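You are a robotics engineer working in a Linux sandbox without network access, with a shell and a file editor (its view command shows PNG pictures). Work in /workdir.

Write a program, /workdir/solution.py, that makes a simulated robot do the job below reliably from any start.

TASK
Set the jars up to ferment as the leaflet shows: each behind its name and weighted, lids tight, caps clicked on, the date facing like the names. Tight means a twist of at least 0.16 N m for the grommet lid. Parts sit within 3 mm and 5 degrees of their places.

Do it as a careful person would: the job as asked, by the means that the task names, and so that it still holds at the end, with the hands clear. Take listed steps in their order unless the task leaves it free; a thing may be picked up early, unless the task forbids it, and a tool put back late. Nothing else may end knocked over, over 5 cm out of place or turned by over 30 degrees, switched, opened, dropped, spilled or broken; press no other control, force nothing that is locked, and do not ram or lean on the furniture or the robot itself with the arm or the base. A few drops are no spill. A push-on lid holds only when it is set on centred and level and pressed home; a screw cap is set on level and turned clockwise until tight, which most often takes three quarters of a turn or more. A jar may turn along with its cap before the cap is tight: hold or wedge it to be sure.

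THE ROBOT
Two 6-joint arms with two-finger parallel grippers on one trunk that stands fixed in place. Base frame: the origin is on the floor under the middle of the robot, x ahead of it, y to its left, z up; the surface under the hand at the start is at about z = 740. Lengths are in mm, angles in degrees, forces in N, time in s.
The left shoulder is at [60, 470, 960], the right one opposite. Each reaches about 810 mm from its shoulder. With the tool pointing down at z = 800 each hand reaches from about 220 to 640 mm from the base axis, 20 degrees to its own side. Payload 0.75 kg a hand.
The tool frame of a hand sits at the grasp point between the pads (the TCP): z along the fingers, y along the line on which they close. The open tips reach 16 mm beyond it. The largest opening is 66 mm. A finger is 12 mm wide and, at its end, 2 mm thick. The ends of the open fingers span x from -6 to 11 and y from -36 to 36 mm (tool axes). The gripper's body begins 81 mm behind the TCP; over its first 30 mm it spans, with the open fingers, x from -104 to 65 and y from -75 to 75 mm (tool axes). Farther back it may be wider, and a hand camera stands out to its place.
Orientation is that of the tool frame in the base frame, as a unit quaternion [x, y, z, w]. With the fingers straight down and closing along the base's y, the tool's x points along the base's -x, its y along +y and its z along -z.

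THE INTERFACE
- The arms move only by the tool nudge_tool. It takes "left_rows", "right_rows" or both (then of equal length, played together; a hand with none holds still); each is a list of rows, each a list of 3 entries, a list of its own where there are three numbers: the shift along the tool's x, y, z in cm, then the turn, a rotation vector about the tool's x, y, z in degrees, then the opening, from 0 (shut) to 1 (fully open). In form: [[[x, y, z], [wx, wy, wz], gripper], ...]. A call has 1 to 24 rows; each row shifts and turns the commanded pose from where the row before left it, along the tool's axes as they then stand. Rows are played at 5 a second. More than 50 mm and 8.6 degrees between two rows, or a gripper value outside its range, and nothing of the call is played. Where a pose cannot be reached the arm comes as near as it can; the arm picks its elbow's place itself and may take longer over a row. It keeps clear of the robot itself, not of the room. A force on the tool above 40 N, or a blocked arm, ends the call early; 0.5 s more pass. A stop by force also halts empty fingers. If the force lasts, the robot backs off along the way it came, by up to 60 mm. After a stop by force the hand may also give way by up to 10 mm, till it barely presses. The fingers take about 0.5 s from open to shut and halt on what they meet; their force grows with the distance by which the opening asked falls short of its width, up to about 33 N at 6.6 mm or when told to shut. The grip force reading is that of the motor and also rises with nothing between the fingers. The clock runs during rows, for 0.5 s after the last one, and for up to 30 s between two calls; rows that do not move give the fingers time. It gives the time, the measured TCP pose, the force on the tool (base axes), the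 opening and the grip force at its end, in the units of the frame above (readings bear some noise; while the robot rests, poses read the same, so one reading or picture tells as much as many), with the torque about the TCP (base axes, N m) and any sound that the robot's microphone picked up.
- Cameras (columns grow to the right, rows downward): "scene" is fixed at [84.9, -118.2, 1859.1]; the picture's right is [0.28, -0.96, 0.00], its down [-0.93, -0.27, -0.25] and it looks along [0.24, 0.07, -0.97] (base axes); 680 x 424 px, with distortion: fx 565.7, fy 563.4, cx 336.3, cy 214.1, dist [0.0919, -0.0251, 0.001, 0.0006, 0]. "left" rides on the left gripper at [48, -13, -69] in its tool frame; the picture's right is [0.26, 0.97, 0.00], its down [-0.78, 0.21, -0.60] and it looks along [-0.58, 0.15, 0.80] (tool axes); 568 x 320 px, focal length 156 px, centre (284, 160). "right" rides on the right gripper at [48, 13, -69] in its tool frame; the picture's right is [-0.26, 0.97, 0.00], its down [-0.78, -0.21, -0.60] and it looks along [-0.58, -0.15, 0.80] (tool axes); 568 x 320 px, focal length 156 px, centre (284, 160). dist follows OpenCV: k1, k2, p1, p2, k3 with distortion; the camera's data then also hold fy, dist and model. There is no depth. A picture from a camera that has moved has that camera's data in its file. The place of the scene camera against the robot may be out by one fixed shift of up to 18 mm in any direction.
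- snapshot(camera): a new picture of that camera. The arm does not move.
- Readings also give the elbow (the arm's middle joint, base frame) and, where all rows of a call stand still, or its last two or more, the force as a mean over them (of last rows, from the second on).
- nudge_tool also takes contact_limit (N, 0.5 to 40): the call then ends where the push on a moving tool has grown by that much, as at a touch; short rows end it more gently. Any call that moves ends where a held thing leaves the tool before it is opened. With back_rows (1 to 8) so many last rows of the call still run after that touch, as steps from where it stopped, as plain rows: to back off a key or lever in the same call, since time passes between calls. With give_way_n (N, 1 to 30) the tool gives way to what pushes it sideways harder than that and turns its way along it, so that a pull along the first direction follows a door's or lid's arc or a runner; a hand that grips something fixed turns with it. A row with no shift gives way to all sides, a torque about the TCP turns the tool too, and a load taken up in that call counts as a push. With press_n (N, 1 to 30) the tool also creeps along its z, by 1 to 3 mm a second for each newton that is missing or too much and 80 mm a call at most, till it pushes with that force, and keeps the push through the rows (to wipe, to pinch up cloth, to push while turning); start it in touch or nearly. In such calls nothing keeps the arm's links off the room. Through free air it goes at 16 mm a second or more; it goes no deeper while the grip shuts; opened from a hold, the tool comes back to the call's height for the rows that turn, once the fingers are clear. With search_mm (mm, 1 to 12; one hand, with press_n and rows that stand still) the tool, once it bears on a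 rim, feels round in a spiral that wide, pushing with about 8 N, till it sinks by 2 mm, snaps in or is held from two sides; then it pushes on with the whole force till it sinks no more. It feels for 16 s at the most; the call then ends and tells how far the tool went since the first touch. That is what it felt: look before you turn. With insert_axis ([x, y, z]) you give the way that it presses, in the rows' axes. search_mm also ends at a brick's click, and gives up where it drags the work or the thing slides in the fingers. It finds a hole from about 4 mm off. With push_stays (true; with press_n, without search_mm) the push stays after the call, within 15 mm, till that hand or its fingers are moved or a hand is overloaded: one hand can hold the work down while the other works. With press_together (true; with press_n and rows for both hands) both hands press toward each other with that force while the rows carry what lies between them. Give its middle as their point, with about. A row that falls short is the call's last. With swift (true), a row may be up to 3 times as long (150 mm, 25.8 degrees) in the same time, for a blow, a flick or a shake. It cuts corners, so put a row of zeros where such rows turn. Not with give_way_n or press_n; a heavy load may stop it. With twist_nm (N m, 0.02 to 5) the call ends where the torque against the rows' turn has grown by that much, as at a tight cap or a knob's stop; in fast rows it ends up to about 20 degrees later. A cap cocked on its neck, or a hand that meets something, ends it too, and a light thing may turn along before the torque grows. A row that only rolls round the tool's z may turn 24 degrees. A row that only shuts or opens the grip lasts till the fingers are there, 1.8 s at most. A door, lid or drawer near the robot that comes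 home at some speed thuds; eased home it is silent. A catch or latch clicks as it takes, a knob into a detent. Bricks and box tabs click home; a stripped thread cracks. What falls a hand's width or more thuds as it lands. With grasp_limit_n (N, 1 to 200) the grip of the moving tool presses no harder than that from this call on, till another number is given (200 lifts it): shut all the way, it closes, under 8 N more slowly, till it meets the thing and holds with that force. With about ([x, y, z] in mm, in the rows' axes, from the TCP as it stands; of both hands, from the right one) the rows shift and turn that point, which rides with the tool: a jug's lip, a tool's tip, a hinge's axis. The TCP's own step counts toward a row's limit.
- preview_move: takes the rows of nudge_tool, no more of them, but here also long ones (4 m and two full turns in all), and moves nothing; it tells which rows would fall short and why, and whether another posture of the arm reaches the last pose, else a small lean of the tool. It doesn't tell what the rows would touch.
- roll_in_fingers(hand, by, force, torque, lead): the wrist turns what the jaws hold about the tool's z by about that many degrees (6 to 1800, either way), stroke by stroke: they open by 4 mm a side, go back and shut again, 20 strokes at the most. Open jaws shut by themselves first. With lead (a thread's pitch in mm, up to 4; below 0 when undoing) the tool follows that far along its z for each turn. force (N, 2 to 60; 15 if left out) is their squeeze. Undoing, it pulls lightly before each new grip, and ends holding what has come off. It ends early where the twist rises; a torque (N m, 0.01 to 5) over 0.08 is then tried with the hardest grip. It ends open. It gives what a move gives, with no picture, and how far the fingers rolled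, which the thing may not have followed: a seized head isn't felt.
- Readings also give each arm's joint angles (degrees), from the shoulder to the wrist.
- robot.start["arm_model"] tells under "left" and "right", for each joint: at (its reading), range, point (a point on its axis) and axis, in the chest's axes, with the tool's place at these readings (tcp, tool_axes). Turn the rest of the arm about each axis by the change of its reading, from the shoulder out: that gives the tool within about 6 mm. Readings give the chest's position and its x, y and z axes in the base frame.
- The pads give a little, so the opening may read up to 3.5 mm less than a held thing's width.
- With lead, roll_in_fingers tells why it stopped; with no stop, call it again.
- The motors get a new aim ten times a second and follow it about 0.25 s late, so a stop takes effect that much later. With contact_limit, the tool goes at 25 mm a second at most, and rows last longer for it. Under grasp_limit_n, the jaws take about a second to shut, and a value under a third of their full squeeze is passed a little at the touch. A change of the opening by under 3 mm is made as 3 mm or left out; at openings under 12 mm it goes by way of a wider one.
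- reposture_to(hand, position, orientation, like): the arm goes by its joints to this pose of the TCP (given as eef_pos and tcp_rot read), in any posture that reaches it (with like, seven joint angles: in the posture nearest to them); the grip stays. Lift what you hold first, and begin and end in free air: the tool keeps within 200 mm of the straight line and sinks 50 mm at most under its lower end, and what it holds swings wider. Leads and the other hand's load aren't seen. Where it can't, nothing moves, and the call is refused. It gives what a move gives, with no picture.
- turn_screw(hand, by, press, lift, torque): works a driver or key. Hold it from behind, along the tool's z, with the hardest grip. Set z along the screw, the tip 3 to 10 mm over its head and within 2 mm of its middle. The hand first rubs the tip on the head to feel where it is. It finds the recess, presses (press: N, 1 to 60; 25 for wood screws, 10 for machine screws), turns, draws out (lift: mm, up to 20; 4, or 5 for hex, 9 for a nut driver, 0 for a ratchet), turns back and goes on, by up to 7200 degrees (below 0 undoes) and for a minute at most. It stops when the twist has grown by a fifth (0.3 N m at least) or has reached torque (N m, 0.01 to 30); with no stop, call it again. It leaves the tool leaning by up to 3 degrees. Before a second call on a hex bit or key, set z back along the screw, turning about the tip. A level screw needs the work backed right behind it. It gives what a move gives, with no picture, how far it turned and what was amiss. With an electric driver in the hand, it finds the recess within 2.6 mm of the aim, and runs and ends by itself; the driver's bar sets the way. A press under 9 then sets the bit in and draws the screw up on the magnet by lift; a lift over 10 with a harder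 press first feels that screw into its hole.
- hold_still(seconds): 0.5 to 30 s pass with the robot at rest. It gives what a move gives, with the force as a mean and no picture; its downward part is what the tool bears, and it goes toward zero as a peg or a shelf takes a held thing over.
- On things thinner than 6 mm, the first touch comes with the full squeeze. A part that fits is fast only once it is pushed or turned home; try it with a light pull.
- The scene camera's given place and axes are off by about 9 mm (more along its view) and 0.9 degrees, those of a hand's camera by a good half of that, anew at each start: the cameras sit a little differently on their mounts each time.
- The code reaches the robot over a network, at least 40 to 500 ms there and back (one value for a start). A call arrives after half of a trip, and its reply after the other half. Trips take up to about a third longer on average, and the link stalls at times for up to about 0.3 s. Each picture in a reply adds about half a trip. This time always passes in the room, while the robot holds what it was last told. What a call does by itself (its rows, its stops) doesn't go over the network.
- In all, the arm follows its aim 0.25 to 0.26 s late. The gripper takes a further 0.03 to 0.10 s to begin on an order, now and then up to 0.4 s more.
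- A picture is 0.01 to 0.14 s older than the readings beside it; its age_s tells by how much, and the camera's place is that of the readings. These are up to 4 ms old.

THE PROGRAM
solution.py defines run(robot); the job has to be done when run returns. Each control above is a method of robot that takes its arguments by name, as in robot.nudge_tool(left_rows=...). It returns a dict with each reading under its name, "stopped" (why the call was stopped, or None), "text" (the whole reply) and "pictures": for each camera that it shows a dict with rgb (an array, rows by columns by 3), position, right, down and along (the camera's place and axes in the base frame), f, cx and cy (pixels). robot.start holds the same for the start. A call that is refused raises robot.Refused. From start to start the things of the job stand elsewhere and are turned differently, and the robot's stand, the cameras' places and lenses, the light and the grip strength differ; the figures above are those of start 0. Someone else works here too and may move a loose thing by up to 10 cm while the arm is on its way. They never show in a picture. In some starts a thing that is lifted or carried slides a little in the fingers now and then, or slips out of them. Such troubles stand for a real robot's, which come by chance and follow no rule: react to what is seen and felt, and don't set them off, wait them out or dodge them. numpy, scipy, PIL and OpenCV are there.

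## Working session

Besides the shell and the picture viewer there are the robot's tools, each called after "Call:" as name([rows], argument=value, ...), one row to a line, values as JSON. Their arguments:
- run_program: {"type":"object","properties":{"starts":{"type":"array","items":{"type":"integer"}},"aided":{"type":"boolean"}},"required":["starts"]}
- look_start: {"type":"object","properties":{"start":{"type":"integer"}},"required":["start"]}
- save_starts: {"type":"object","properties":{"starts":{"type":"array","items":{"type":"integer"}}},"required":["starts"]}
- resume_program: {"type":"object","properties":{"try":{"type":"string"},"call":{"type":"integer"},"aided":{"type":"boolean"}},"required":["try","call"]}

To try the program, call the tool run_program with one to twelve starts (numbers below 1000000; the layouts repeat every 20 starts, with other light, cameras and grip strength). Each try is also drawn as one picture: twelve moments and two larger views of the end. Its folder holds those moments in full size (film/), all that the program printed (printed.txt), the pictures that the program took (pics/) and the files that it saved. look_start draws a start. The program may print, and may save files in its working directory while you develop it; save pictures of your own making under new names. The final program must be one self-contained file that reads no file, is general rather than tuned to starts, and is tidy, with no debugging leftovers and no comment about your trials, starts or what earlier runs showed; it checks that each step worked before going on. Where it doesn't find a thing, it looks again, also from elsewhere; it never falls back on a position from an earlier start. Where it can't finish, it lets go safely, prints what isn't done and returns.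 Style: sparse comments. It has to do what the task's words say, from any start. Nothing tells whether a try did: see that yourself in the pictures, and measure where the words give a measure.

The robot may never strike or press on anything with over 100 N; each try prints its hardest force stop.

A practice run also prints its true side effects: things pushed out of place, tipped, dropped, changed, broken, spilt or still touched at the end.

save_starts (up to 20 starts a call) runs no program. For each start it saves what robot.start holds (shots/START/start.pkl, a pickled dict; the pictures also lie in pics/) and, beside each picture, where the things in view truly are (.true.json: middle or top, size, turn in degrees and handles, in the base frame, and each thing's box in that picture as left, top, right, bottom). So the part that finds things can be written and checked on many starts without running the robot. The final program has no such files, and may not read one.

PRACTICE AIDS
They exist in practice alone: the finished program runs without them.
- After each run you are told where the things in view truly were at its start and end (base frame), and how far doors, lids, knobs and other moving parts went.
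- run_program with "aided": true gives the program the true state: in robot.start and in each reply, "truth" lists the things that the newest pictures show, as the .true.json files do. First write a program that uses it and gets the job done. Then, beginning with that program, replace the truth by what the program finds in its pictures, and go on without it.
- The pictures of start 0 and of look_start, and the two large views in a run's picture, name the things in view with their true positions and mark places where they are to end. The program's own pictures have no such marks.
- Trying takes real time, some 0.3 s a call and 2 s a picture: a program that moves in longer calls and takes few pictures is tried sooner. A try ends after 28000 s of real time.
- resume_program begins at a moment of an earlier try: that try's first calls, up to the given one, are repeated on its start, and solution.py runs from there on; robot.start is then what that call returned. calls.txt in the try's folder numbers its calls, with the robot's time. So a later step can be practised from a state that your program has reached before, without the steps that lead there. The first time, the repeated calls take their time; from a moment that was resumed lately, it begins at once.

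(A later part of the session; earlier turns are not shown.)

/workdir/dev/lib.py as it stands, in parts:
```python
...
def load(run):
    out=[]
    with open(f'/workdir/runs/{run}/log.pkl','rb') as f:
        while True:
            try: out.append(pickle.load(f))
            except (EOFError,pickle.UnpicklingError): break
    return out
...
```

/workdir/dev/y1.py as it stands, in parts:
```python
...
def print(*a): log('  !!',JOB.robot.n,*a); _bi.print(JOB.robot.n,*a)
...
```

Call:
run_program(starts=[1060,1061,1062,1063,1064,1065,1066,1067,1069,1073,1075,1076])

```text
start 1060: the program ran to its end; ended at 1279 s after 727 calls; force stops 0; side effects: none; picture: runs/054_start1060/film.png
truly, at the start (base frame, mm): chili jar middle [435.0, 335.0, 804.0], turned -90.0 degrees; glass weight middle [290.0, 420.0, 765.0], turned -90.0 degrees; airlock middle [455.0, -170.0, 791.0], turned -90.0 degrees; mustard green jar middle [435.0, 245.0, 804.0], turned -90.0 degrees; glass weight middle [290.0, 340.0, 765.0], turned -90.0 degrees; airlock middle [455.0, -240.0, 791.0], turned -90.0 degrees; carrot jar middle [435.0, 425.0, 804.0], turned -90.0 degrees; glass weight middle [290.0, 260.0, 765.0], turned -90.0 degrees; airlock middle [455.0, -310.0, 791.0], turned -90.0 degrees; date slate middle [350.0, -205.0, 789.0], turned -90.0 degrees; grommet lid middle [432.0, 149.0, 767.0], turned -7.0 degrees; dust cap middle [255.0, -170.0, 760.0], turned -90.0 degrees; grommet lid middle [431.0, 39.0, 767.0], turned 125.0 degrees; dust cap middle [255.0, -245.0, 760.0], turned -90.0 degrees; grommet lid middle [454.0, -97.0, 767.0], turned -113.0 degrees; dust cap middle [252.0, -350.0, 760.0], turned 67.0 degrees
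truly, at the end (base frame, mm): chili jar middle [300.0, 150.0, 814.0], turned -136.0 degrees; airlock middle [300.0, 150.0, 898.0], turned -30.0 degrees; mustard green jar middle [298.0, 51.0, 814.0], turned -123.0 degrees; airlock middle [298.0, 51.0, 898.0], turned -70.0 degrees; carrot jar middle [300.0, -50.0, 814.0], turned 45.0 degrees; airlock middle [299.0, -50.0, 898.0], turned -79.0 degrees; date slate middle [344.0, 1.0, 799.0], turned -90.0 degrees; grommet lid middle [298.0, 51.0, 866.0], turned -58.0 degrees; dust cap middle [300.0, 150.0, 930.0], turned -174.0 degrees; grommet lid middle [300.0, -50.0, 866.0], turned -62.0 degrees; dust cap middle [298.0, 51.0, 930.0], turned -149.0 degrees; grommet lid middle [300.0, 150.0, 866.0], turned -77.0 degrees; dust cap middle [299.0, -50.0, 930.0], turned 95.0 degrees; fermenting set leaflet middle [652.0, -288.0, 873.0], turned -90.0 degrees
The jars are set up.

start 1061: the program ran to its end; ended at 1526 s after 843 calls; force stops 0; side effects: none; picture: runs/054_start1061/film.png
truly, at the start (base frame, mm): chili jar middle [485.0, 185.0, 804.0], turned -90.0 degrees; glass weight middle [340.0, 270.0, 765.0], turned -90.0 degrees; airlock middle [505.0, -320.0, 791.0], turned -90.0 degrees; mustard green jar middle [485.0, 95.0, 804.0], turned -90.0 degrees; glass weight middle [340.0, 190.0, 765.0], turned -90.0 degrees; airlock middle [505.0, -390.0, 791.0], turned -90.0 degrees; carrot jar middle [485.0, 275.0, 804.0], turned -90.0 degrees; glass weight middle [340.0, 110.0, 765.0], turned -90.0 degrees; airlock middle [505.0, -460.0, 791.0], turned -90.0 degrees; date slate middle [400.0, -355.0, 789.0], turned -90.0 degrees; grommet lid middle [495.0, 0.0, 767.0],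 turned -90.0 degrees; dust cap middle [305.0, -320.0, 760.0], turned -90.0 degrees; grommet lid middle [514.0, -83.0, 767.0], turned -2.0 degrees; dust cap middle [305.0, -395.0, 760.0], turned -90.0 degrees; grommet lid middle [497.0, -223.0, 767.0], turned -27.0 degrees; dust cap middle [305.0, -470.0, 760.0], turned -90.0 degrees
truly, at the end (base frame, mm): chili jar middle [350.0, 0.0, 814.0], turned 144.0 degrees; glass weight middle [351.0, 1.0, 851.0], turned 146.0 degrees; airlock middle [350.0, 0.0, 898.0], turned -36.0 degrees; mustard green jar middle [350.0, -100.0, 814.0], turned -91.0 degrees; glass weight middle [349.0, -102.0, 851.0], turned -149.0 degrees; airlock middle [350.0, -100.0, 898.0], turned -92.0 degrees; carrot jar middle [350.0, -201.0, 814.0], turned -166.0 degrees; glass weight middle [347.0, -200.0, 851.0], turned -123.0 degrees; airlock middle [350.0, -200.0, 898.0], turned -49.0 degrees; date slate middle [394.0, -151.0, 799.0], turned -90.0 degrees; grommet lid middle [350.0, 0.0, 866.0], turned 110.0 degrees; dust cap middle [350.0, 0.0, 930.0], turned -64.0 degrees; grommet lid middle [350.0, -100.0, 866.0], turned -32.0 degrees; dust cap middle [350.0, -100.0, 930.0], turned -55.0 degrees; grommet lid middle [350.0, -201.0, 866.0], turned -70.0 degrees; dust cap middle [350.0, -200.0, 930.0], turned -48.0 degrees
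The jars are set up.

start 1062: the program ran to its end; ended at 1192 s after 842 calls; force stops 0; side effects: none; picture: runs/054_start1062/film.png
truly, at the start (base frame, mm): chili jar middle [499.0, 194.0, 804.0], turned -155.0 degrees; glass weight middle [340.0, 270.0, 765.0], turned -90.0 degrees; airlock middle [505.0, -320.0, 791.0], turned -90.0 degrees; mustard green jar middle [485.0, 95.0, 804.0], turned -90.0 degrees; glass weight middle [340.0, 190.0, 765.0], turned -90.0 degrees; airlock middle [505.0, -390.0, 791.0], turned -90.0 degrees; glass weight middle [340.0, 110.0, 765.0], turned -90.0 degrees; airlock middle [505.0, -460.0, 791.0], turned -90.0 degrees; date slate middle [400.0, -355.0, 789.0], turned -90.0 degrees; grommet lid middle [495.0, 0.0, 767.0], turned -90.0 degrees; dust cap middle [310.0, -309.0, 760.0], turned 31.0 degrees; grommet lid middle [508.0, -98.0, 767.0], turned -15.0 degrees; dust cap middle [305.0, -395.0, 760.0], turned -90.0 degrees; grommet lid middle [480.0, -214.0, 767.0], turned -41.0 degrees; dust cap middle [305.0, -470.0, 760.0], turned -90.0 degrees; jar caddy middle [358.0, -100.0, 772.0], turned -90.0 degrees
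truly, at the end (base frame, mm): chili jar middle [348.0, -1.0, 814.0], turned 169.0 degrees; glass weight middle [350.0, -2.0, 851.0], turned -133.0 degrees; airlock middle [348.0, -1.0, 898.0], turned -36.0 degrees; mustard green jar middle [350.0, -100.0, 814.0], turned -72.0 degrees; glass weight middle [351.0, -102.0, 851.0], turned -98.0 degrees; airlock middle [349.0, -100.0, 898.0], turned -91.0 degrees; carrot jar middle [349.0, -201.0, 814.0], turned 88.0 degrees; glass weight middle [348.0, -202.0, 851.0], turned 118.0 degrees; airlock middle [348.0, -201.0, 898.0], turned -50.0 degrees; date slate middle [394.0, -151.0, 799.0], turned -90.0 degrees; grommet lid middle [348.0, -1.0, 866.0], turned -138.0 degrees; dust cap middle [348.0, -1.0, 930.0], turned 56.0 degrees; grommet lid middle [350.0, -100.0, 866.0], turned -35.0 degrees; dust cap middle [349.0, -100.0, 930.0], turned -55.0 degrees; grommet lid middle [349.0, -201.0, 866.0], turned 178.0 degrees; dust cap middle [348.0, -201.0, 930.0], turned -48.0 degrees
The jars are set up.

start 1063: the program ran to its end; ended at 1095 s after 708 calls; force stops 0; side effects: none; picture: runs/054_start1063/film.png
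truly, at the start (base frame, mm): chili jar middle [435.0, 335.0, 804.0], turned -90.0 degrees; glass weight middle [290.0, 420.0, 765.0], turned -90.0 degrees; airlock middle [455.0, -170.0, 791.0], turned -90.0 degrees; mustard green jar middle [435.0, 245.0, 804.0], turned -90.0 degrees; glass weight middle [290.0, 340.0, 765.0], turned -90.0 degrees; airlock middle [455.0, -240.0, 791.0], turned -90.0 degrees; carrot jar middle [423.0, 416.0, 804.0], turned 148.0 degrees; glass weight middle [290.0, 260.0, 765.0], turned -90.0 degrees; airlock middle [455.0, -310.0, 791.0], turned -90.0 degrees; date slate middle [350.0, -205.0, 789.0], turned -90.0 degrees; grommet lid middle [445.0, 150.0, 767.0], turned -90.0 degrees; dust cap middle [255.0, -170.0, 760.0], turned -90.0 degrees; grommet lid middle [427.0, 62.0, 767.0], turned -137.0 degrees; dust cap middle [255.0, -245.0, 760.0], turned -90.0 degrees; grommet lid middle [431.0, -107.0, 767.0], turned -96.0 degrees; dust cap middle [255.0, -320.0, 760.0], turned -90.0 degrees
truly, at the end (base frame, mm): chili jar middle [299.0, 150.0, 814.0], turned 88.0 degrees; airlock middle [298.0, 151.0, 898.0], turned -29.0 degrees; mustard green jar middle [298.0, 51.0, 814.0], turned -119.0 degrees; airlock middle [298.0, 51.0, 898.0], turned -69.0 degrees; carrot jar middle [300.0, -49.0, 814.0], turned 71.0 degrees; airlock middle [300.0, -49.0, 898.0], turned -81.0 degrees; date slate middle [344.0, 0.0, 799.0], turned -90.0 degrees; grommet lid middle [299.0, 150.0, 866.0], turned 92.0 degrees; dust cap middle [298.0, 151.0, 930.0], turned -175.0 degrees; grommet lid middle [298.0, 51.0, 866.0], turned -180.0 degrees; dust cap middle [298.0, 51.0, 930.0], turned -151.0 degrees; grommet lid middle [300.0, -49.0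, 866.0], turned -161.0 degrees; dust cap middle [300.0, -49.0, 930.0], turned -52.0 degrees; fermenting set leaflet middle [669.0, -271.0, 873.0], turned -86.0 degrees
The jars are set up.

start 1064: the program ran to its end; ended at 1245 s after 827 calls; force stops 0; side effects: none; picture: runs/054_start1064/film.png
truly, at the start (base frame, mm): chili jar middle [535.0, 235.0, 804.0], turned -90.0 degrees; glass weight middle [390.0, 320.0, 765.0], turned -90.0 degrees; airlock middle [555.0, -270.0, 791.0], turned -90.0 degrees; mustard green jar middle [532.0, 128.0, 804.0], turned 71.0 degrees; glass weight middle [390.0, 240.0, 765.0], turned -90.0 degrees; airlock middle [555.0, -340.0, 791.0], turned -90.0 degrees; carrot jar middle [535.0, 325.0, 804.0], turned -90.0 degrees; glass weight middle [390.0, 160.0, 765.0], turned -90.0 degrees; airlock middle [555.0, -410.0, 791.0], turned -90.0 degrees; date slate middle [450.0, -305.0, 789.0], turned -90.0 degrees; grommet lid middle [545.0, 50.0, 767.0], turned -90.0 degrees; dust cap middle [364.0, -282.0, 760.0], turned -18.0 degrees; grommet lid middle [545.0, -50.0, 767.0], turned -90.0 degrees; dust cap middle [355.0, -345.0, 760.0], turned -90.0 degrees; grommet lid middle [545.0, -150.0, 767.0], turned -90.0 degrees; dust cap middle [355.0, -420.0, 760.0], turned -90.0 degrees
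truly, at the end (base frame, mm): chili jar middle [399.0, 49.0, 814.0], turned -133.0 degrees; airlock middle [399.0, 49.0, 898.0], turned -39.0 degrees; mustard green jar middle [400.0, -49.0, 814.0], turned 49.0 degrees; airlock middle [400.0, -49.0, 898.0], turned -84.0 degrees; carrot jar middle [400.0, -150.0, 814.0], turned -128.0 degrees; glass weight middle [398.0, -149.0, 851.0], turned -39.0 degrees; airlock middle [400.0, -151.0, 898.0], turned -55.0 degrees; date slate middle [444.0, -101.0, 799.0], turned -90.0 degrees; grommet lid middle [399.0, 49.0, 866.0], turned -136.0 degrees; dust cap middle [399.0, 49.0, 930.0], turned -22.0 degrees; grommet lid middle [400.0, -49.0, 866.0], turned -117.0 degrees; dust cap middle [400.0, -49.0, 930.0], turned -62.0 degrees; grommet lid middle [400.0, -150.0, 866.0], turned -107.0 degrees; dust cap middle [400.0, -151.0, 930.0], turned -56.0 degrees
The jars are set up.

start 1065: the program ran to its end; ended at 1212 s after 675 calls; force stops 0; side effects: none; picture: runs/054_start1065/film.png
truly, at the start (base frame, mm): chili jar middle [453.0, 297.0, 804.0], turned 73.0 degrees; glass weight middle [283.0, 386.0, 765.0], turned 152.0 degrees; airlock middle [455.0, -220.0, 791.0], turned -90.0 degrees; mustard green jar middle [435.0, 195.0, 804.0], turned -90.0 degrees; glass weight middle [287.0, 276.0, 765.0], turned 8.0 degrees; airlock middle [455.0, -290.0, 791.0], turned -90.0 degrees; carrot jar middle [435.0, 375.0, 804.0], turned -90.0 degrees; glass weight middle [290.0, 210.0, 765.0], turned -90.0 degrees; airlock middle [455.0, -360.0, 791.0], turned -90.0 degrees; date slate middle [350.0, -255.0, 789.0], turned -90.0 degrees; grommet lid middle [445.0, 100.0, 767.0], turned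 -90.0 degrees; dust cap middle [255.0, -220.0, 760.0], turned -90.0 degrees; grommet lid middle [426.0, 17.0, 767.0], turned 10.0 degrees; dust cap middle [255.0, -295.0, 760.0], turned -90.0 degrees; grommet lid middle [445.0, -100.0, 767.0], turned -90.0 degrees; dust cap middle [265.0, -401.0, 760.0], turned -78.0 degrees
truly, at the end (base frame, mm): chili jar middle [298.0, 101.0, 814.0], turned 22.0 degrees; glass weight middle [296.0, 102.0, 851.0], turned 97.0 degrees; airlock middle [298.0, 100.0, 898.0], turned -67.0 degrees; mustard green jar middle [298.0, 0.0, 814.0], turned -128.0 degrees; airlock middle [298.0, 0.0, 898.0], turned -79.0 degrees; carrot jar middle [300.0, -99.0, 814.0], turned -155.0 degrees; glass weight middle [299.0, -100.0, 851.0], turned -106.0 degrees; airlock middle [300.0, -99.0, 898.0], turned -78.0 degrees; date slate middle [344.0, -49.0, 799.0], turned -90.0 degrees; grommet lid middle [298.0, 101.0, 866.0], turned -142.0 degrees; dust cap middle [298.0, 100.0, 930.0], turned -121.0 degrees; grommet lid middle [298.0, 0.0, 866.0], turned -32.0 degrees; dust cap middle [298.0, 0.0, 930.0], turned -113.0 degrees; grommet lid middle [300.0, -99.0, 866.0], turned -118.0 degrees; dust cap middle [300.0, -99.0, 930.0], turned -41.0 degrees
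the slate is not where it was.
The jars are set up.

start 1066: the program ran to its end; ended at 1205 s after 831 calls; force stops 0; side effects: none; picture: runs/054_start1066/film.png
truly, at the start (base frame, mm): chili jar middle [475.0, 197.0, 804.0], turned 70.0 degrees; glass weight middle [340.0, 270.0, 765.0], turned -90.0 degrees; airlock middle [505.0, -320.0, 791.0], turned -90.0 degrees; mustard green jar middle [485.0, 95.0, 804.0], turned -90.0 degrees; glass weight middle [340.0, 190.0, 765.0], turned -90.0 degrees; airlock middle [505.0, -390.0, 791.0], turned -90.0 degrees; carrot jar middle [485.0, 275.0, 804.0], turned -90.0 degrees; glass weight middle [340.0, 110.0, 765.0], turned -90.0 degrees; airlock middle [505.0, -460.0, 791.0], turned -90.0 degrees; date slate middle [400.0, -355.0, 789.0], turned -90.0 degrees; grommet lid middle [495.0, 0.0, 767.0], turned -90.0 degrees; dust cap middle [305.0, -320.0, 760.0], turned -90.0 degrees; grommet lid middle [495.0, -100.0, 767.0], turned -90.0 degrees; dust cap middle [305.0, -395.0, 760.0], turned -90.0 degrees; grommet lid middle [479.0, -185.0, 767.0], turned 25.0 degrees; dust cap middle [305.0, -470.0, 760.0], turned -90.0 degrees
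truly, at the end (base frame, mm): chili jar middle [351.0, 0.0, 814.0], turned 24.0 degrees; glass weight middle [352.0, -1.0, 851.0], turned -134.0 degrees; airlock middle [351.0, 0.0, 898.0], turned -78.0 degrees; mustard green jar middle [351.0, -101.0, 814.0], turned -153.0 degrees; airlock middle [351.0, -101.0, 898.0], turned -94.0 degrees; carrot jar middle [351.0, -201.0, 814.0], turned -144.0 degrees; glass weight middle [350.0, -200.0, 851.0], turned -94.0 degrees; airlock middle [351.0, -201.0, 898.0], turned -49.0 degrees; date slate middle [394.0, -151.0, 799.0], turned -90.0 degrees; grommet lid middle [351.0, 0.0, 866.0], turned -154.0 degrees; dust cap middle [351.0, 0.0, 930.0], turned -45.0 degrees; grommet lid middle [351.0, -101.0, 866.0], turned -153.0 degrees; dust cap middle [351.0, -101.0, 930.0], turned -55.0 degrees; grommet lid middle [351.0, -201.0, 866.0], turned -2.0 degrees; dust cap middle [351.0, -201.0, 930.0], turned -47.0 degrees
stopped in row 5 (left hand): the held thing left the tool; the commanded pose is now the measured one.
the jar has slid in the fingers.
the lid has slid in the fingers.
stopped in row 1 (right hand): the held thing left the tool; the commanded pose is now the measured one.
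the cap is not where it was.
The jars are set up.

start 1067: the program ran to its end; ended at 1162 s after 785 calls; force stops 0; side effects: none; picture: runs/054_start1067/film.png
truly, at the start (base frame, mm): chili jar middle [435.0, 235.0, 804.0], turned -90.0 degrees; glass weight middle [290.0, 320.0, 765.0], turned -90.0 degrees; airlock middle [455.0, -270.0, 791.0], turned -90.0 degrees; mustard green jar middle [425.0, 126.0, 804.0], turned 99.0 degrees; glass weight middle [290.0, 240.0, 765.0], turned -90.0 degrees; airlock middle [455.0, -340.0, 791.0], turned -90.0 degrees; carrot jar middle [435.0, 325.0, 804.0], turned -90.0 degrees; glass weight middle [290.0, 160.0, 765.0], turned -90.0 degrees; airlock middle [455.0, -410.0, 791.0], turned -90.0 degrees; date slate middle [350.0, -305.0, 789.0], turned -90.0 degrees; grommet lid middle [445.0, 33.0, 767.0], turned -44.0 degrees; dust cap middle [255.0, -270.0, 760.0], turned -90.0 degrees; grommet lid middle [453.0, -98.0, 767.0], turned 157.0 degrees; dust cap middle [255.0, -345.0, 760.0], turned -90.0 degrees; grommet lid middle [433.0, -197.0, 767.0], turned 140.0 degrees; dust cap middle [255.0, -420.0, 760.0], turned -90.0 degrees
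truly, at the end (base frame, mm): chili jar middle [299.0, 50.0, 814.0], turned -133.0 degrees; glass weight middle [299.0, 49.0, 851.0], turned -133.0 degrees; airlock middle [299.0, 50.0, 898.0], turned -69.0 degrees; mustard green jar middle [300.0, -50.0, 814.0], turned 73.0 degrees; carrot jar middle [300.0, -150.0, 814.0], turned -165.0 degrees; glass weight middle [301.0, -151.0, 851.0], turned -143.0 degrees; date slate middle [344.0, -101.0, 799.0], turned -90.0 degrees; grommet lid middle [299.0, 50.0, 866.0], turned -86.0 degrees; dust cap middle [299.0, 50.0, 930.0], turned -146.0 degrees; grommet lid middle [300.0, -50.0, 866.0], turned 130.0 degrees; dust cap middle [300.0, -50.0, 930.0], turned -63.0 degrees; grommet lid middle [300.0, -150.0, 866.0], turned 54.0 degrees; fermenting set leaflet middle [663.0, -281.0, 873.0], turned -82.0 degrees
The jars are set up.

start 1069: the program ran to its end; ended at 1119 s after 787 calls; force stops 0; side effects: none; picture: runs/054_start1069/film.png
truly, at the start (base frame, mm): chili jar middle [535.0, 135.0, 804.0], turned -90.0 degrees; glass weight middle [390.0, 220.0, 765.0], turned -90.0 degrees; airlock middle [555.0, -370.0, 791.0], turned -90.0 degrees; mustard green jar middle [535.0, 45.0, 804.0], turned -90.0 degrees; glass weight middle [390.0, 140.0, 765.0], turned -90.0 degrees; airlock middle [555.0, -440.0, 791.0], turned -90.0 degrees; carrot jar middle [530.0, 245.0, 804.0], turned -97.0 degrees; glass weight middle [390.0, 60.0, 765.0], turned -90.0 degrees; airlock middle [555.0, -510.0, 791.0], turned -90.0 degrees; date slate middle [450.0, -405.0, 789.0], turned -90.0 degrees; grommet lid middle [538.0, -61.0, 767.0], turned -121.0 degrees; dust cap middle [355.0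, -370.0, 760.0], turned -90.0 degrees; grommet lid middle [545.0, -150.0, 767.0], turned -90.0 degrees; dust cap middle [355.0, -445.0, 760.0], turned -90.0 degrees; grommet lid middle [545.0, -250.0, 767.0], turned -90.0 degrees; dust cap middle [355.0, -551.0, 760.0], turned -13.0 degrees
truly, at the end (base frame, mm): chili jar middle [400.0, -50.0, 814.0], turned -134.0 degrees; glass weight middle [400.0, -50.0, 851.0], turned -134.0 degrees; airlock middle [400.0, -49.0, 898.0], turned -95.0 degrees; mustard green jar middle [400.0, -150.0, 814.0], turned -118.0 degrees; glass weight middle [400.0, -148.0, 851.0], turned -131.0 degrees; airlock middle [401.0, -150.0, 898.0], turned -51.0 degrees; carrot jar middle [400.0, -251.0, 814.0], turned 103.0 degrees; glass weight middle [401.0, -250.0, 851.0], turned 151.0 degrees; airlock middle [400.0, -251.0, 898.0], turned -51.0 degrees; grommet lid middle [400.0, -50.0, 866.0], turned -152.0 degrees; dust cap middle [400.0, -49.0, 930.0], turned -58.0 degrees; grommet lid middle [400.0, -150.0, 866.0], turned -106.0 degrees; dust cap middle [401.0, -150.0, 930.0], turned -52.0 degrees; grommet lid middle [400.0, -251.0, 866.0], turned 146.0 degrees; dust cap middle [400.0, -251.0, 930.0], turned 36.0 degrees; jar caddy middle [407.0, -151.0, 772.0], turned -90.0 degrees
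The jars are set up.

start 1073: the program ran to its end; ended at 1200 s after 781 calls; force stops 0; side effects: none; picture: runs/054_start1073/film.png
truly, at the start (base frame, mm): chili jar middle [535.0, 335.0, 804.0], turned -90.0 degrees; glass weight middle [390.0, 406.0, 765.0], turned 55.0 degrees; airlock middle [555.0, -170.0, 791.0], turned -90.0 degrees; mustard green jar middle [535.0, 245.0, 804.0], turned -90.0 degrees; glass weight middle [390.0, 340.0, 765.0], turned -90.0 degrees; airlock middle [555.0, -240.0, 791.0], turned -90.0 degrees; carrot jar middle [535.0, 425.0, 804.0], turned -90.0 degrees; glass weight middle [405.0, 241.0, 765.0], turned 20.0 degrees; airlock middle [555.0, -310.0, 791.0], turned -90.0 degrees; date slate middle [450.0, -205.0, 789.0], turned -90.0 degrees; grommet lid middle [525.0, 131.0, 767.0], turned 32.0 degrees; dust cap middle [355.0, -170.0, 760.0], turned -90.0 degrees; grommet lid middle [536.0, 38.0, 767.0], turned 103.0 degrees; dust cap middle [355.0, -245.0, 760.0], turned -90.0 degrees; grommet lid middle [545.0, -50.0, 767.0], turned -90.0 degrees; dust cap middle [355.0, -320.0, 760.0], turned -90.0 degrees
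truly, at the end (base frame, mm): chili jar middle [398.0, 150.0, 814.0], turned -134.0 degrees; airlock middle [399.0, 150.0, 898.0], turned -43.0 degrees; mustard green jar middle [399.0, 50.0, 814.0], turned -133.0 degrees; airlock middle [399.0, 50.0, 898.0], turned -86.0 degrees; carrot jar middle [400.0, -51.0, 814.0], turned -125.0 degrees; glass weight middle [398.0, -52.0, 851.0], turned -4.0 degrees; airlock middle [401.0, -50.0, 898.0], turned -87.0 degrees; date slate middle [444.0, 1.0, 799.0], turned -90.0 degrees; grommet lid middle [398.0, 150.0, 866.0], turned -9.0 degrees; dust cap middle [399.0, 150.0, 930.0], turned -103.0 degrees; grommet lid middle [399.0, 50.0, 866.0], turned 40.0 degrees; dust cap middle [399.0, 50.0, 930.0], turned -85.0 degrees; grommet lid middle [400.0, -51.0, 866.0], turned -125.0 degrees; dust cap middle [401.0, -50.0, 930.0], turned -65.0 degrees
The jars are set up.

start 1075: the program ran to its end; ended at 1348 s after 917 calls; force stops 0; side effects: none; picture: runs/054_start1075/film.png
truly, at the start (base frame, mm): chili jar middle [535.0, 185.0, 804.0], turned -90.0 degrees; glass weight middle [407.0, 286.0, 765.0], turned -111.0 degrees; airlock middle [555.0, -320.0, 791.0], turned -90.0 degrees; mustard green jar middle [520.0, 105.0, 804.0], turned 105.0 degrees; glass weight middle [390.0, 190.0, 765.0], turned -90.0 degrees; airlock middle [555.0, -390.0, 791.0], turned -90.0 degrees; carrot jar middle [535.0, 275.0, 804.0], turned -90.0 degrees; glass weight middle [383.0, 91.0, 765.0], turned 147.0 degrees; airlock middle [555.0, -460.0, 791.0], turned -90.0 degrees; date slate middle [450.0, -355.0, 789.0], turned -90.0 degrees; grommet lid middle [545.0, 0.0, 767.0], turned -90.0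 degrees; dust cap middle [371.0, -307.0, 760.0], turned 146.0 degrees; grommet lid middle [534.0, -79.0, 767.0], turned 8.0 degrees; dust cap middle [355.0, -395.0, 760.0], turned -90.0 degrees; grommet lid middle [550.0, -223.0, 767.0], turned 22.0 degrees; dust cap middle [363.0, -496.0, 760.0], turned -61.0 degrees
truly, at the end (base frame, mm): chili jar middle [400.0, -1.0, 814.0], turned 120.0 degrees; glass weight middle [399.0, 0.0, 851.0], turned 97.0 degrees; airlock middle [400.0, 0.0, 898.0], turned -39.0 degrees; mustard green jar middle [400.0, -100.0, 814.0], turned 60.0 degrees; glass weight middle [402.0, -98.0, 851.0], turned -89.0 degrees; airlock middle [401.0, -100.0, 898.0], turned -96.0 degrees; carrot jar middle [399.0, -201.0, 814.0], turned 85.0 degrees; glass weight middle [399.0, -202.0, 851.0], turned 13.0 degrees; airlock middle [400.0, -201.0, 898.0], turned -53.0 degrees; grommet lid middle [400.0, -1.0, 866.0], turned 130.0 degrees; dust cap middle [400.0, 0.0, 930.0], turned 172.0 degrees; grommet lid middle [400.0, -100.0, 866.0], turned 53.0 degrees; dust cap middle [401.0, -100.0, 930.0], turned -57.0 degrees; grommet lid middle [399.0, -201.0, 866.0], turned -156.0 degrees; dust cap middle [400.0, -201.0, 930.0], turned -18.0 degrees
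The jars are set up.

start 1076: the program ran to its end; ended at 1452 s after 875 calls; force stops 0; side effects: none; picture: runs/054_start1076/film.png
truly, at the start (base frame, mm): chili jar middle [435.0, 185.0, 804.0], turned -90.0 degrees; glass weight middle [290.0, 270.0, 765.0], turned -90.0 degrees; airlock middle [455.0, -320.0, 791.0], turned -90.0 degrees; mustard green jar middle [435.0, 95.0, 804.0], turned -90.0 degrees; glass weight middle [290.0, 190.0, 765.0], turned -90.0 degrees; airlock middle [455.0, -390.0, 791.0], turned -90.0 degrees; carrot jar middle [435.0, 275.0, 804.0], turned -90.0 degrees; glass weight middle [290.0, 110.0, 765.0], turned -90.0 degrees; airlock middle [455.0, -460.0, 791.0], turned -90.0 degrees; date slate middle [350.0, -355.0, 789.0], turned -90.0 degrees; grommet lid middle [463.0, -19.0, 767.0], turned -128.0 degrees; dust cap middle [255.0, -320.0, 760.0], turned -90.0 degrees; grommet lid middle [462.0, -149.0, 767.0], turned -54.0 degrees; dust cap middle [255.0, -395.0, 760.0], turned -90.0 degrees; grommet lid middle [448.0, -253.0, 767.0], turned -28.0 degrees; dust cap middle [258.0, -486.0, 760.0], turned 45.0 degrees
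truly, at the end (base frame, mm): chili jar middle [301.0, -2.0, 814.0], turned -112.0 degrees; glass weight middle [300.0, -2.0, 851.0], turned -106.0 degrees; airlock middle [426.0, -130.0, 770.0], turned 18.0 degrees; mustard green jar middle [300.0, -102.0, 814.0], turned -107.0 degrees; glass weight middle [299.0, -102.0, 851.0], turned -115.0 degrees; airlock middle [455.0, -390.0, 791.0], turned -90.0 degrees; carrot jar middle [299.0, -201.0, 814.0], turned -142.0 degrees; glass weight middle [299.0, -200.0, 851.0], turned 106.0 degrees; airlock middle [455.0, -460.0, 791.0], turned -90.0 degrees; date slate middle [344.0, -151.0, 799.0], turned -90.0 degrees; grommet lid middle [301.0, -2.0, 866.0], turned -145.0 degrees; dust cap middle [255.0, -320.0, 760.0], turned -90.0 degrees; grommet lid middle [300.0, -102.0, 866.0], turned -64.0 degrees; dust cap middle [255.0, -395.0, 760.0], turned -90.0 degrees; grommet lid middle [299.0, -201.0, 866.0], turned -132.0 degrees; dust cap middle [258.0, -486.0, 760.0], turned 45.0 degrees
stopped in row 8 (right hand): the held thing left the tool; the commanded pose is now the measured one.
the airlock was not found.
the airlock was not found.
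the airlock was not found.
the airlock was not found.
the airlock was not found.
the airlock was not found.
the airlock was not found.
Giving up: the airlock could not be fitted. Not done: airlock (left pocket), airlock (middle pocket), airlock (right pocket), cap (left pocket), cap (middle pocket), cap (right pocket).
```

```bash
cd /workdir; cat dev/m2.py; python dev/m2.py 054
```

```text
"""m2.py prefix: for each run, crops of the late hand pictures that show the slate's face, and each cap"""
import sys,glob,json,re,cv2,numpy as np
OFF={0:(0,0),3:(0,0),11:(0,0),1:(50,-150),2:(50,-150),6:(50,-150),12:(50,-150),4:(100,-100),5:(0,-50),9:(100,-200),13:(100,0),15:(100,-150),16:(0,-150),19:(0,-150)}
def best(run,p,normal,late,first=0):
    out=[]
    fs=sorted(glob.glob(run+'/pics/*_[lr]*.json'),key=lambda f:int(f.split('/')[-1].split('_')[0]))
    fs=[f for f in fs if 'true' not in f]
    for k,f in enumerate(fs):
        if not late[0]<=k/len(fs)<=late[1]: continue
        j=json.load(open(f)); R=np.array([j['right'],j['down'],j['along']]); d=np.array(p)-j['position']; l=R@d
        if l[2]<30: continue
        uv=j['f']*l[:2]/l[2]+[j['cx'],j['cy']]
        c=-d@normal/np.linalg.norm(d)
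        if 50<uv[0]<520 and 35<uv[1]<(150 if normal[0] else 280): out.append((c/np.linalg.norm(d),k,f,uv,l[2]))
    return out
def crop(item,mm):
    _,k,f,uv,z=item; im=cv2.imread(f.replace('.json','.png')); s=156*mm/z
    M=np.array([[160/s,0,80-160/s*uv[0]],[0,160/s,80-160/s*uv[1]]]); c=cv2.warpAffine(im,M,(160,160),flags=cv2.INTER_CUBIC)
    return cv2.rotate(c,cv2.ROTATE_180)
rows=[]
for run in sorted(glob.glob(f'/workdir/runs/{sys.argv[1]}_start*')):
    n=int(run.split('start')[1]); dx,dy=OFF.get(n%20,(0,-100))
    a=max(best(run,(342+dx,dy,812),np.array([-1,0,0]),(0.3,0.5)),key=lambda t:t[0])
    fs=sorted(glob.glob(run+'/pics/*.png'),key=lambda f:int(f.split('/')[-1].split('_')[0]))
    last=cv2.resize(cv2.rotate(cv2.imread(fs[-1]),cv2.ROTATE_180),(284,160),interpolation=cv2.INTER_AREA)
    film=cv2.imread(sorted(glob.glob(run+'/film/*'))[-1]); film=cv2.resize(film,(256,160),interpolation=cv2.INTER_AREA)
    t=np.hstack([crop(a,110),last,film]); cv2.putText(t,str(n),(3,14),0,.5,(0,255,255),2); rows.append(t)
while len(rows)%2: rows.append(rows[0]*0)
cv2.imwrite('/workdir/view/t.png',np.vstack([np.hstack(rows[i:i+2]) for i in range(0,len(rows),2)]))
```

View /workdir/view/t.png

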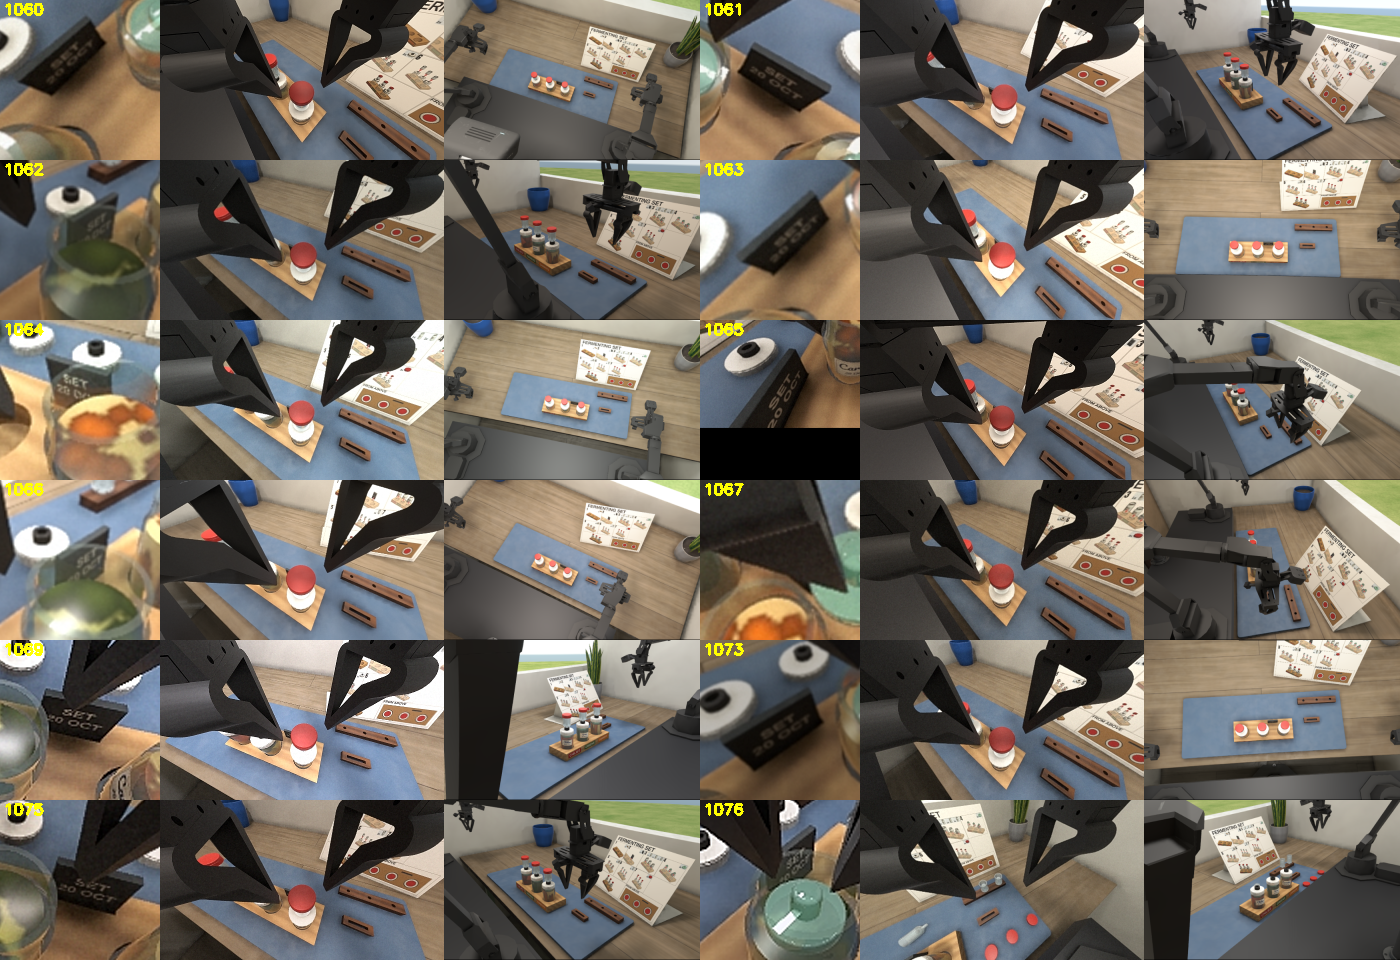

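View /workdir/runs/054_start1076/film.png

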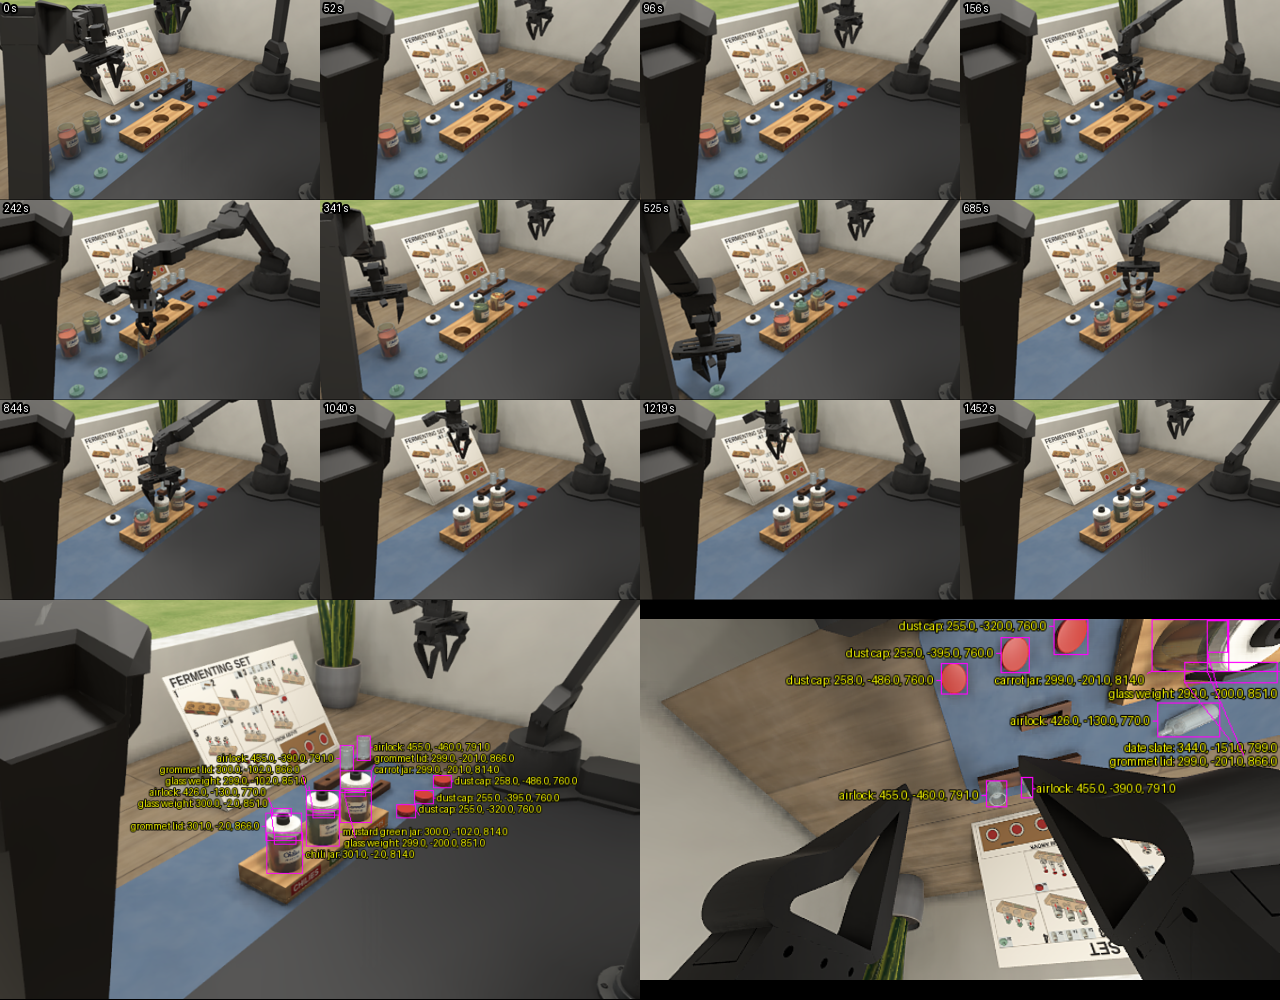

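```bash
cd /workdir && grep -n -i "stop\|left the tool" runs/054_start1076/calls.txt | cut -c1-300 | head; head -3 runs/054_start1076/calls.txt | cut -c1-300; cat dev/m3.py; cat dev/y6.py dev/n7.py; cat src/d_things.py | sed -n 1,135p
```

```text
1 3.9 s nudge_tool
2 5.3 s nudge_tool
3 5.6 s snapshot
"""m3.py run first count [cols] : montage of the program's pictures from the first-th (negative from the end)"""
import sys,glob,cv2,numpy as np
fs=sorted(glob.glob(f'/workdir/runs/{sys.argv[1]}/pics/*.png'),key=lambda f:int(f.split('/')[-1].split('_')[0]))
a=int(sys.argv[2])%len(fs); fs=fs[a:a+int(sys.argv[3])]; c=int(sys.argv[4]) if len(sys.argv)>4 else 3
ims=[cv2.resize(cv2.rotate(cv2.imread(f),cv2.ROTATE_180),(568,320)) for f in fs]
for i,f in zip(ims,fs): cv2.putText(i,f.split('/')[-1],(3,20),0,.7,(0,255,255),2)
while len(ims)%c: ims.append(ims[0]*0)
s=min(1,1250/568/c)
cv2.imwrite('/workdir/view/t.png',cv2.resize(np.vstack([np.hstack(ims[i:i+c]) for i in range(0,len(ims),c)]),None,fx=s,fy=s,interpolation=cv2.INTER_AREA))
def rebuilt(robot,true_caddy,done):
    global JOB
    np.set_printoptions(precision=1,suppress=True,linewidth=200)
    JOB=job=Dev(Recorder(robot)); S=_pk.loads(CAL); B=lambda b:Block(Pose(*b[:2]),*b[2:])
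    job.caddy=job.board=Pose(*S['caddy']); job.mat=B(S['mat']); job.fixtures=[B(b) for b in S['fixtures']]; job.slate_turn=np.eye(3)
    job.things=[Thing(KINDS[k],Pose(p,R),h,l) for k,p,R,h,l in S['things']]
    for a,d in zip(job.arms,S['arms']): a.__dict__.update(d); a.command=a.command_for(a.q)
    job.true_caddy=true_caddy; job.G=job.board@Pose(np.array([*true_caddy,CADDY_Z])).inv()
    for kind,place in STEPS[:done]:
        seat=job.seat(kind,place); t=min((t for t in job.loose(kind) if t.place in (None,place)),key=lambda t:norm(t.pose.p-seat.p))
        t.pose=Pose(at_height(seat.p,TIGHT_Z)) if kind is LID else seat; job.stacks[place].append(t)
    return job
"""n7.py run : calibration of an unaided run -> dev/_cal.py"""
exec(open('/workdir/dev/replay.py').read().split("if __name__")[0])
job=replay_survey(sys.argv[1])
B=lambda b:(b.pose.p,b.pose.R,b.half_x,b.half_y,b.radius,b.top)
S=dict(caddy=(job.caddy.p,job.caddy.R),mat=B(job.mat),fixtures=[B(b) for b in job.fixtures],things=[(t.kind.name,t.pose.p,t.pose.R,t.hue,t.place) for t in job.things],arms=[dict(errors=a.errors,sightings=a.sightings) for a in job.arms])
open('/workdir/dev/_cal.py','w').write('\nCAL=%r\n'%pickle.dumps(S))
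@dataclass(eq=False)
class Kind:
    name: str
    radius: float
    height: float
    width: float  # the fingers' opening when they hold it
    gap: float  # their opening round it
    pads: float  # the height at which they take it
    lift: float  # frees it from its stand
    lean: float  # the most that the hand leans to fit it
    seat: float  # the height of its foot when it is set in
    depth: float  # how far it has gone in by then
    weight: float = 0.0
    tips: int = 18  # the most that it is taken to tip in the fingers
    stands_alone: bool = True

    @property
    def tall(self):
        return self.height > 50

    @property
    def headroom(self):
        return self.depth + 16


SLATE = Kind("slate", 25, 70, 49, 66, 42, 44, 35, 764, 26, weight=0.4, stands_alone=False)
JAR = Kind("jar", 28, 100, 55, 66, 68, 48, 20, 764, 26, weight=2.5)
WEIGHT = Kind("weight", 19, 22, 12, 21, 17, 34, 15, 840, 24, weight=0.3, tips=0)
LID = Kind("lid", 28, 27, 54, 66, 9, 34, 0, 858.3, 5.7)
AIRLOCK = Kind("airlock", 16, 66, 30.5, 50, 46, 36, 50, 864.8, 14.5, stands_alone=False)
CAP = Kind("cap", 19, 12, 37, 56, 8, 24, 25, 924.8, 6, tips=8)
TIGHT_Z, PITCH = 851.8, 4.0


@dataclass(eq=False)
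class Thing:
    kind: Kind
    pose: Pose  # of the middle of its foot
    hue: float = 0.0
    place: int = None  # the pocket that a jar belongs in

    def __str__(self):
        return self.kind.name

    @property
    def block(self):
        if self.kind is SLATE:
            return Block(self.pose, 3, 25, 0, self.pose.p[2] + SLATE.height)
        return Block(self.pose, 0, 0, self.kind.radius, self.pose.p[2] + self.kind.height)


@dataclass
class Block:
    """An upright obstacle: a rectangle with a round border, up to a height."""
    pose: Pose
    half_x: float
    half_y: float
    radius: float
    top: float

    def distance(self, points):
        local = abs((points - self.pose.p) @ self.pose.R)[..., :2] - [self.half_x, self.half_y]
        aside = np.linalg.norm(np.maximum(local, 0), axis=-1) + np.minimum(local.max(axis=-1), 0) - self.radius
        return np.maximum(aside, points[..., 2] - self.top)


def ring(radius, z, eye=None, half=0):
    """A level circle; with `half` 1 or -1, the half that faces the eye or the other one."""
    outline = circle(radius, z * Z, int(24 + radius))
    return outline[half * np.sum(outline.out * (eye - outline.points), axis=1) >= 0] if half else outline


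def wall(radius, low, high, eye):
    """The sides of an upright cylinder's silhouette."""
    outline, away = NOTHING, norm(eye[:2])
    for side in (1, -1) if away > 1.2 * radius else ():
        out = turn((heading(eye) + side * np.degrees(np.arccos(radius / away))) * Z)[:, 0]
        outline += segment(radius * out + low * Z, radius * out + high * Z, out, int((high - low) / 4))
    return outline


def slab(half, eye, faces):
    """The edges of an upright box at which the eye sees so many of the two faces."""
    outline, middle = NOTHING, half * Z
    for k, (a, b) in enumerate(((Y, Z), (X, Z), (X, Y))):
        for u, v in ((a, b), (a, -b), (-a, b), (-a, -b)):
            centre, along = middle + (u + v) * half, np.eye(3)[k] * half
            if np.sum([u, v] @ (eye - centre) > 0) in faces:
                outline += segment(centre - along, centre + along, u + v, int(half[k] / 2) + 2, 0.15)
    return outline


def outline_of(kind, eye, lifted=False):
    if kind is SLATE:
        edges = slab(np.array([3, 25, 35]), eye, (1,) if lifted else (1, 2))
        return edges[lifted | (edges.points[:, 2] > 27)]
    if kind is JAR:
        return ring(25.25, 76.2) + ring(21.45, 100.35) + ring(24.55, 100.35) + wall(28, 40, 80, eye)
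    if kind is WEIGHT:
        return ring(18.75, 9) + ring(6.8, 9.3, eye, 1)
    if kind is LID:
        grommet = ring(10.35, 26.55, eye, -1) + ring(10.3, 15.8, eye, 1) + wall(10.4, 17, 26, eye) + ring(5.3, 26.55)
        return ring(27.9, 15, eye, -1) + ring(28.05, 0.6, eye, 1) + grommet
    if kind is AIRLOCK:
        cup = ring(15.8, 66.4) + ring(13.35, 66.4) + ring(15.8, 22.7, eye, 1) + wall(15.75, 25, 64, eye)
        below = ring(8.7, 14, eye, 1) + (ring(3.5, 0, eye, 1) if lifted else NOTHING)
        at_cup = below.points + (eye - below.points) * (22.7 - below.points[:, 2:]) / (eye[2] - below.points[:, 2:])
        return cup + below[np.hypot(*at_cup.T[:2]) > 17]
    return ring(18.6, 12.1, eye, -1) + ring(17.95, 12.6, eye, 1) + ring(18.5, 1.6, eye, 1)


def displaced(pose, by):
    """`pose` shifted by by[:3] and turned by by[3:], in its own axes."""
    return pose @ Pose(by[:3], turn(by[3:]))


def agreement(view, outline, shifts, hidden):
    """How well an outline lies on the picture's edges, at one shift or at each of many."""
    uv, normal = view.project(outline.points + shifts[..., None, :]), view.trace(outline)[1]
    free, strength = sample(hidden, uv) == 0, view.contrast(uv, normal)
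    return np.sum(free * strength / (strength + 3 * view.grain), axis=-1) / (free.sum(axis=-1) + 0.2 * len(normal))


def search(view, outline, reach, hidden):
    """The level shift, within `reach`, that lays an outline best on the picture's edges."""
    best = np.zeros(3)
    pixel = norm(outline.points.mean(axis=0) - view.camera.p) / view.lens[0]
    for step, reach in ((1.2 * pixel, reach), (0.4 * pixel, 1.3 * pixel)):
        steps = step * np.arange(-int(reach / step), int(reach / step) + 1)
        shifts = best + grid(steps, steps, [0])
        best = shifts[np.argmax(agreement(view, outline, shifts, hidden))]
    return best


def fit(view, outline, pose, spread, hidden, about=None):
```

```bash
cd /workdir && ls runs/054_start1076/pics | grep png | wc -l; python - <<'E'
import glob,json,numpy as np
L=[l.split() for l in open('/workdir/runs/054_start1076/calls.txt')]
snaps=[int(l[0]) for l in L if l[3]=='snapshot']
fs=sorted([f for f in glob.glob('/workdir/runs/054_start1076/pics/*.json') if 'true' not in f],key=lambda f:int(f.split('/')[-1].split('_')[0]))
off=len(fs)-len(snaps); print(off)
for k,(n,f) in enumerate(zip(snaps,fs[off:])):
    if 570<n<650: print(k+off,n,L[n-1][1],f.split('/')[-1],np.round(json.load(open(f))['position']))
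E
```

```text
176
3
94 574 971.2 629_right.json [348.  16. 974.]
95 577 975.2 632_right.json [345.  17. 966.]
96 599 1009.4 655_right.json [262.  15. 968.]
97 602 1016.3 658_right.json [ 414. -350.  920.]
98 605 1020.3 661_right.json [ 417. -351.  914.]
99 616 1037.5 672_right.json [ 282. -149. 1074.]
100 619 1041.0 676_right.json [ 384. -167. 1079.]
101 622 1044.4 679_right.json [ 439. -268. 1074.]
102 627 1057.3 684_left.json [ 217.   14. 1065.]
103 630 1061.4 687_left.json [ 332.  162. 1060.]
104 633 1065.1 690_left.json [ 343.  298. 1064.]
105 636 1069.3 693_left.json [ 223.  197. 1061.]
106 640 1077.7 697_right.json [ 225. -220. 1075.]
107 643 1081.7 700_right.json [ 333. -364. 1075.]
108 646 1085.6 703_right.json [ 338. -500. 1070.]
109 649 1089.9 706_right.json [ 223. -397. 1074.]
```

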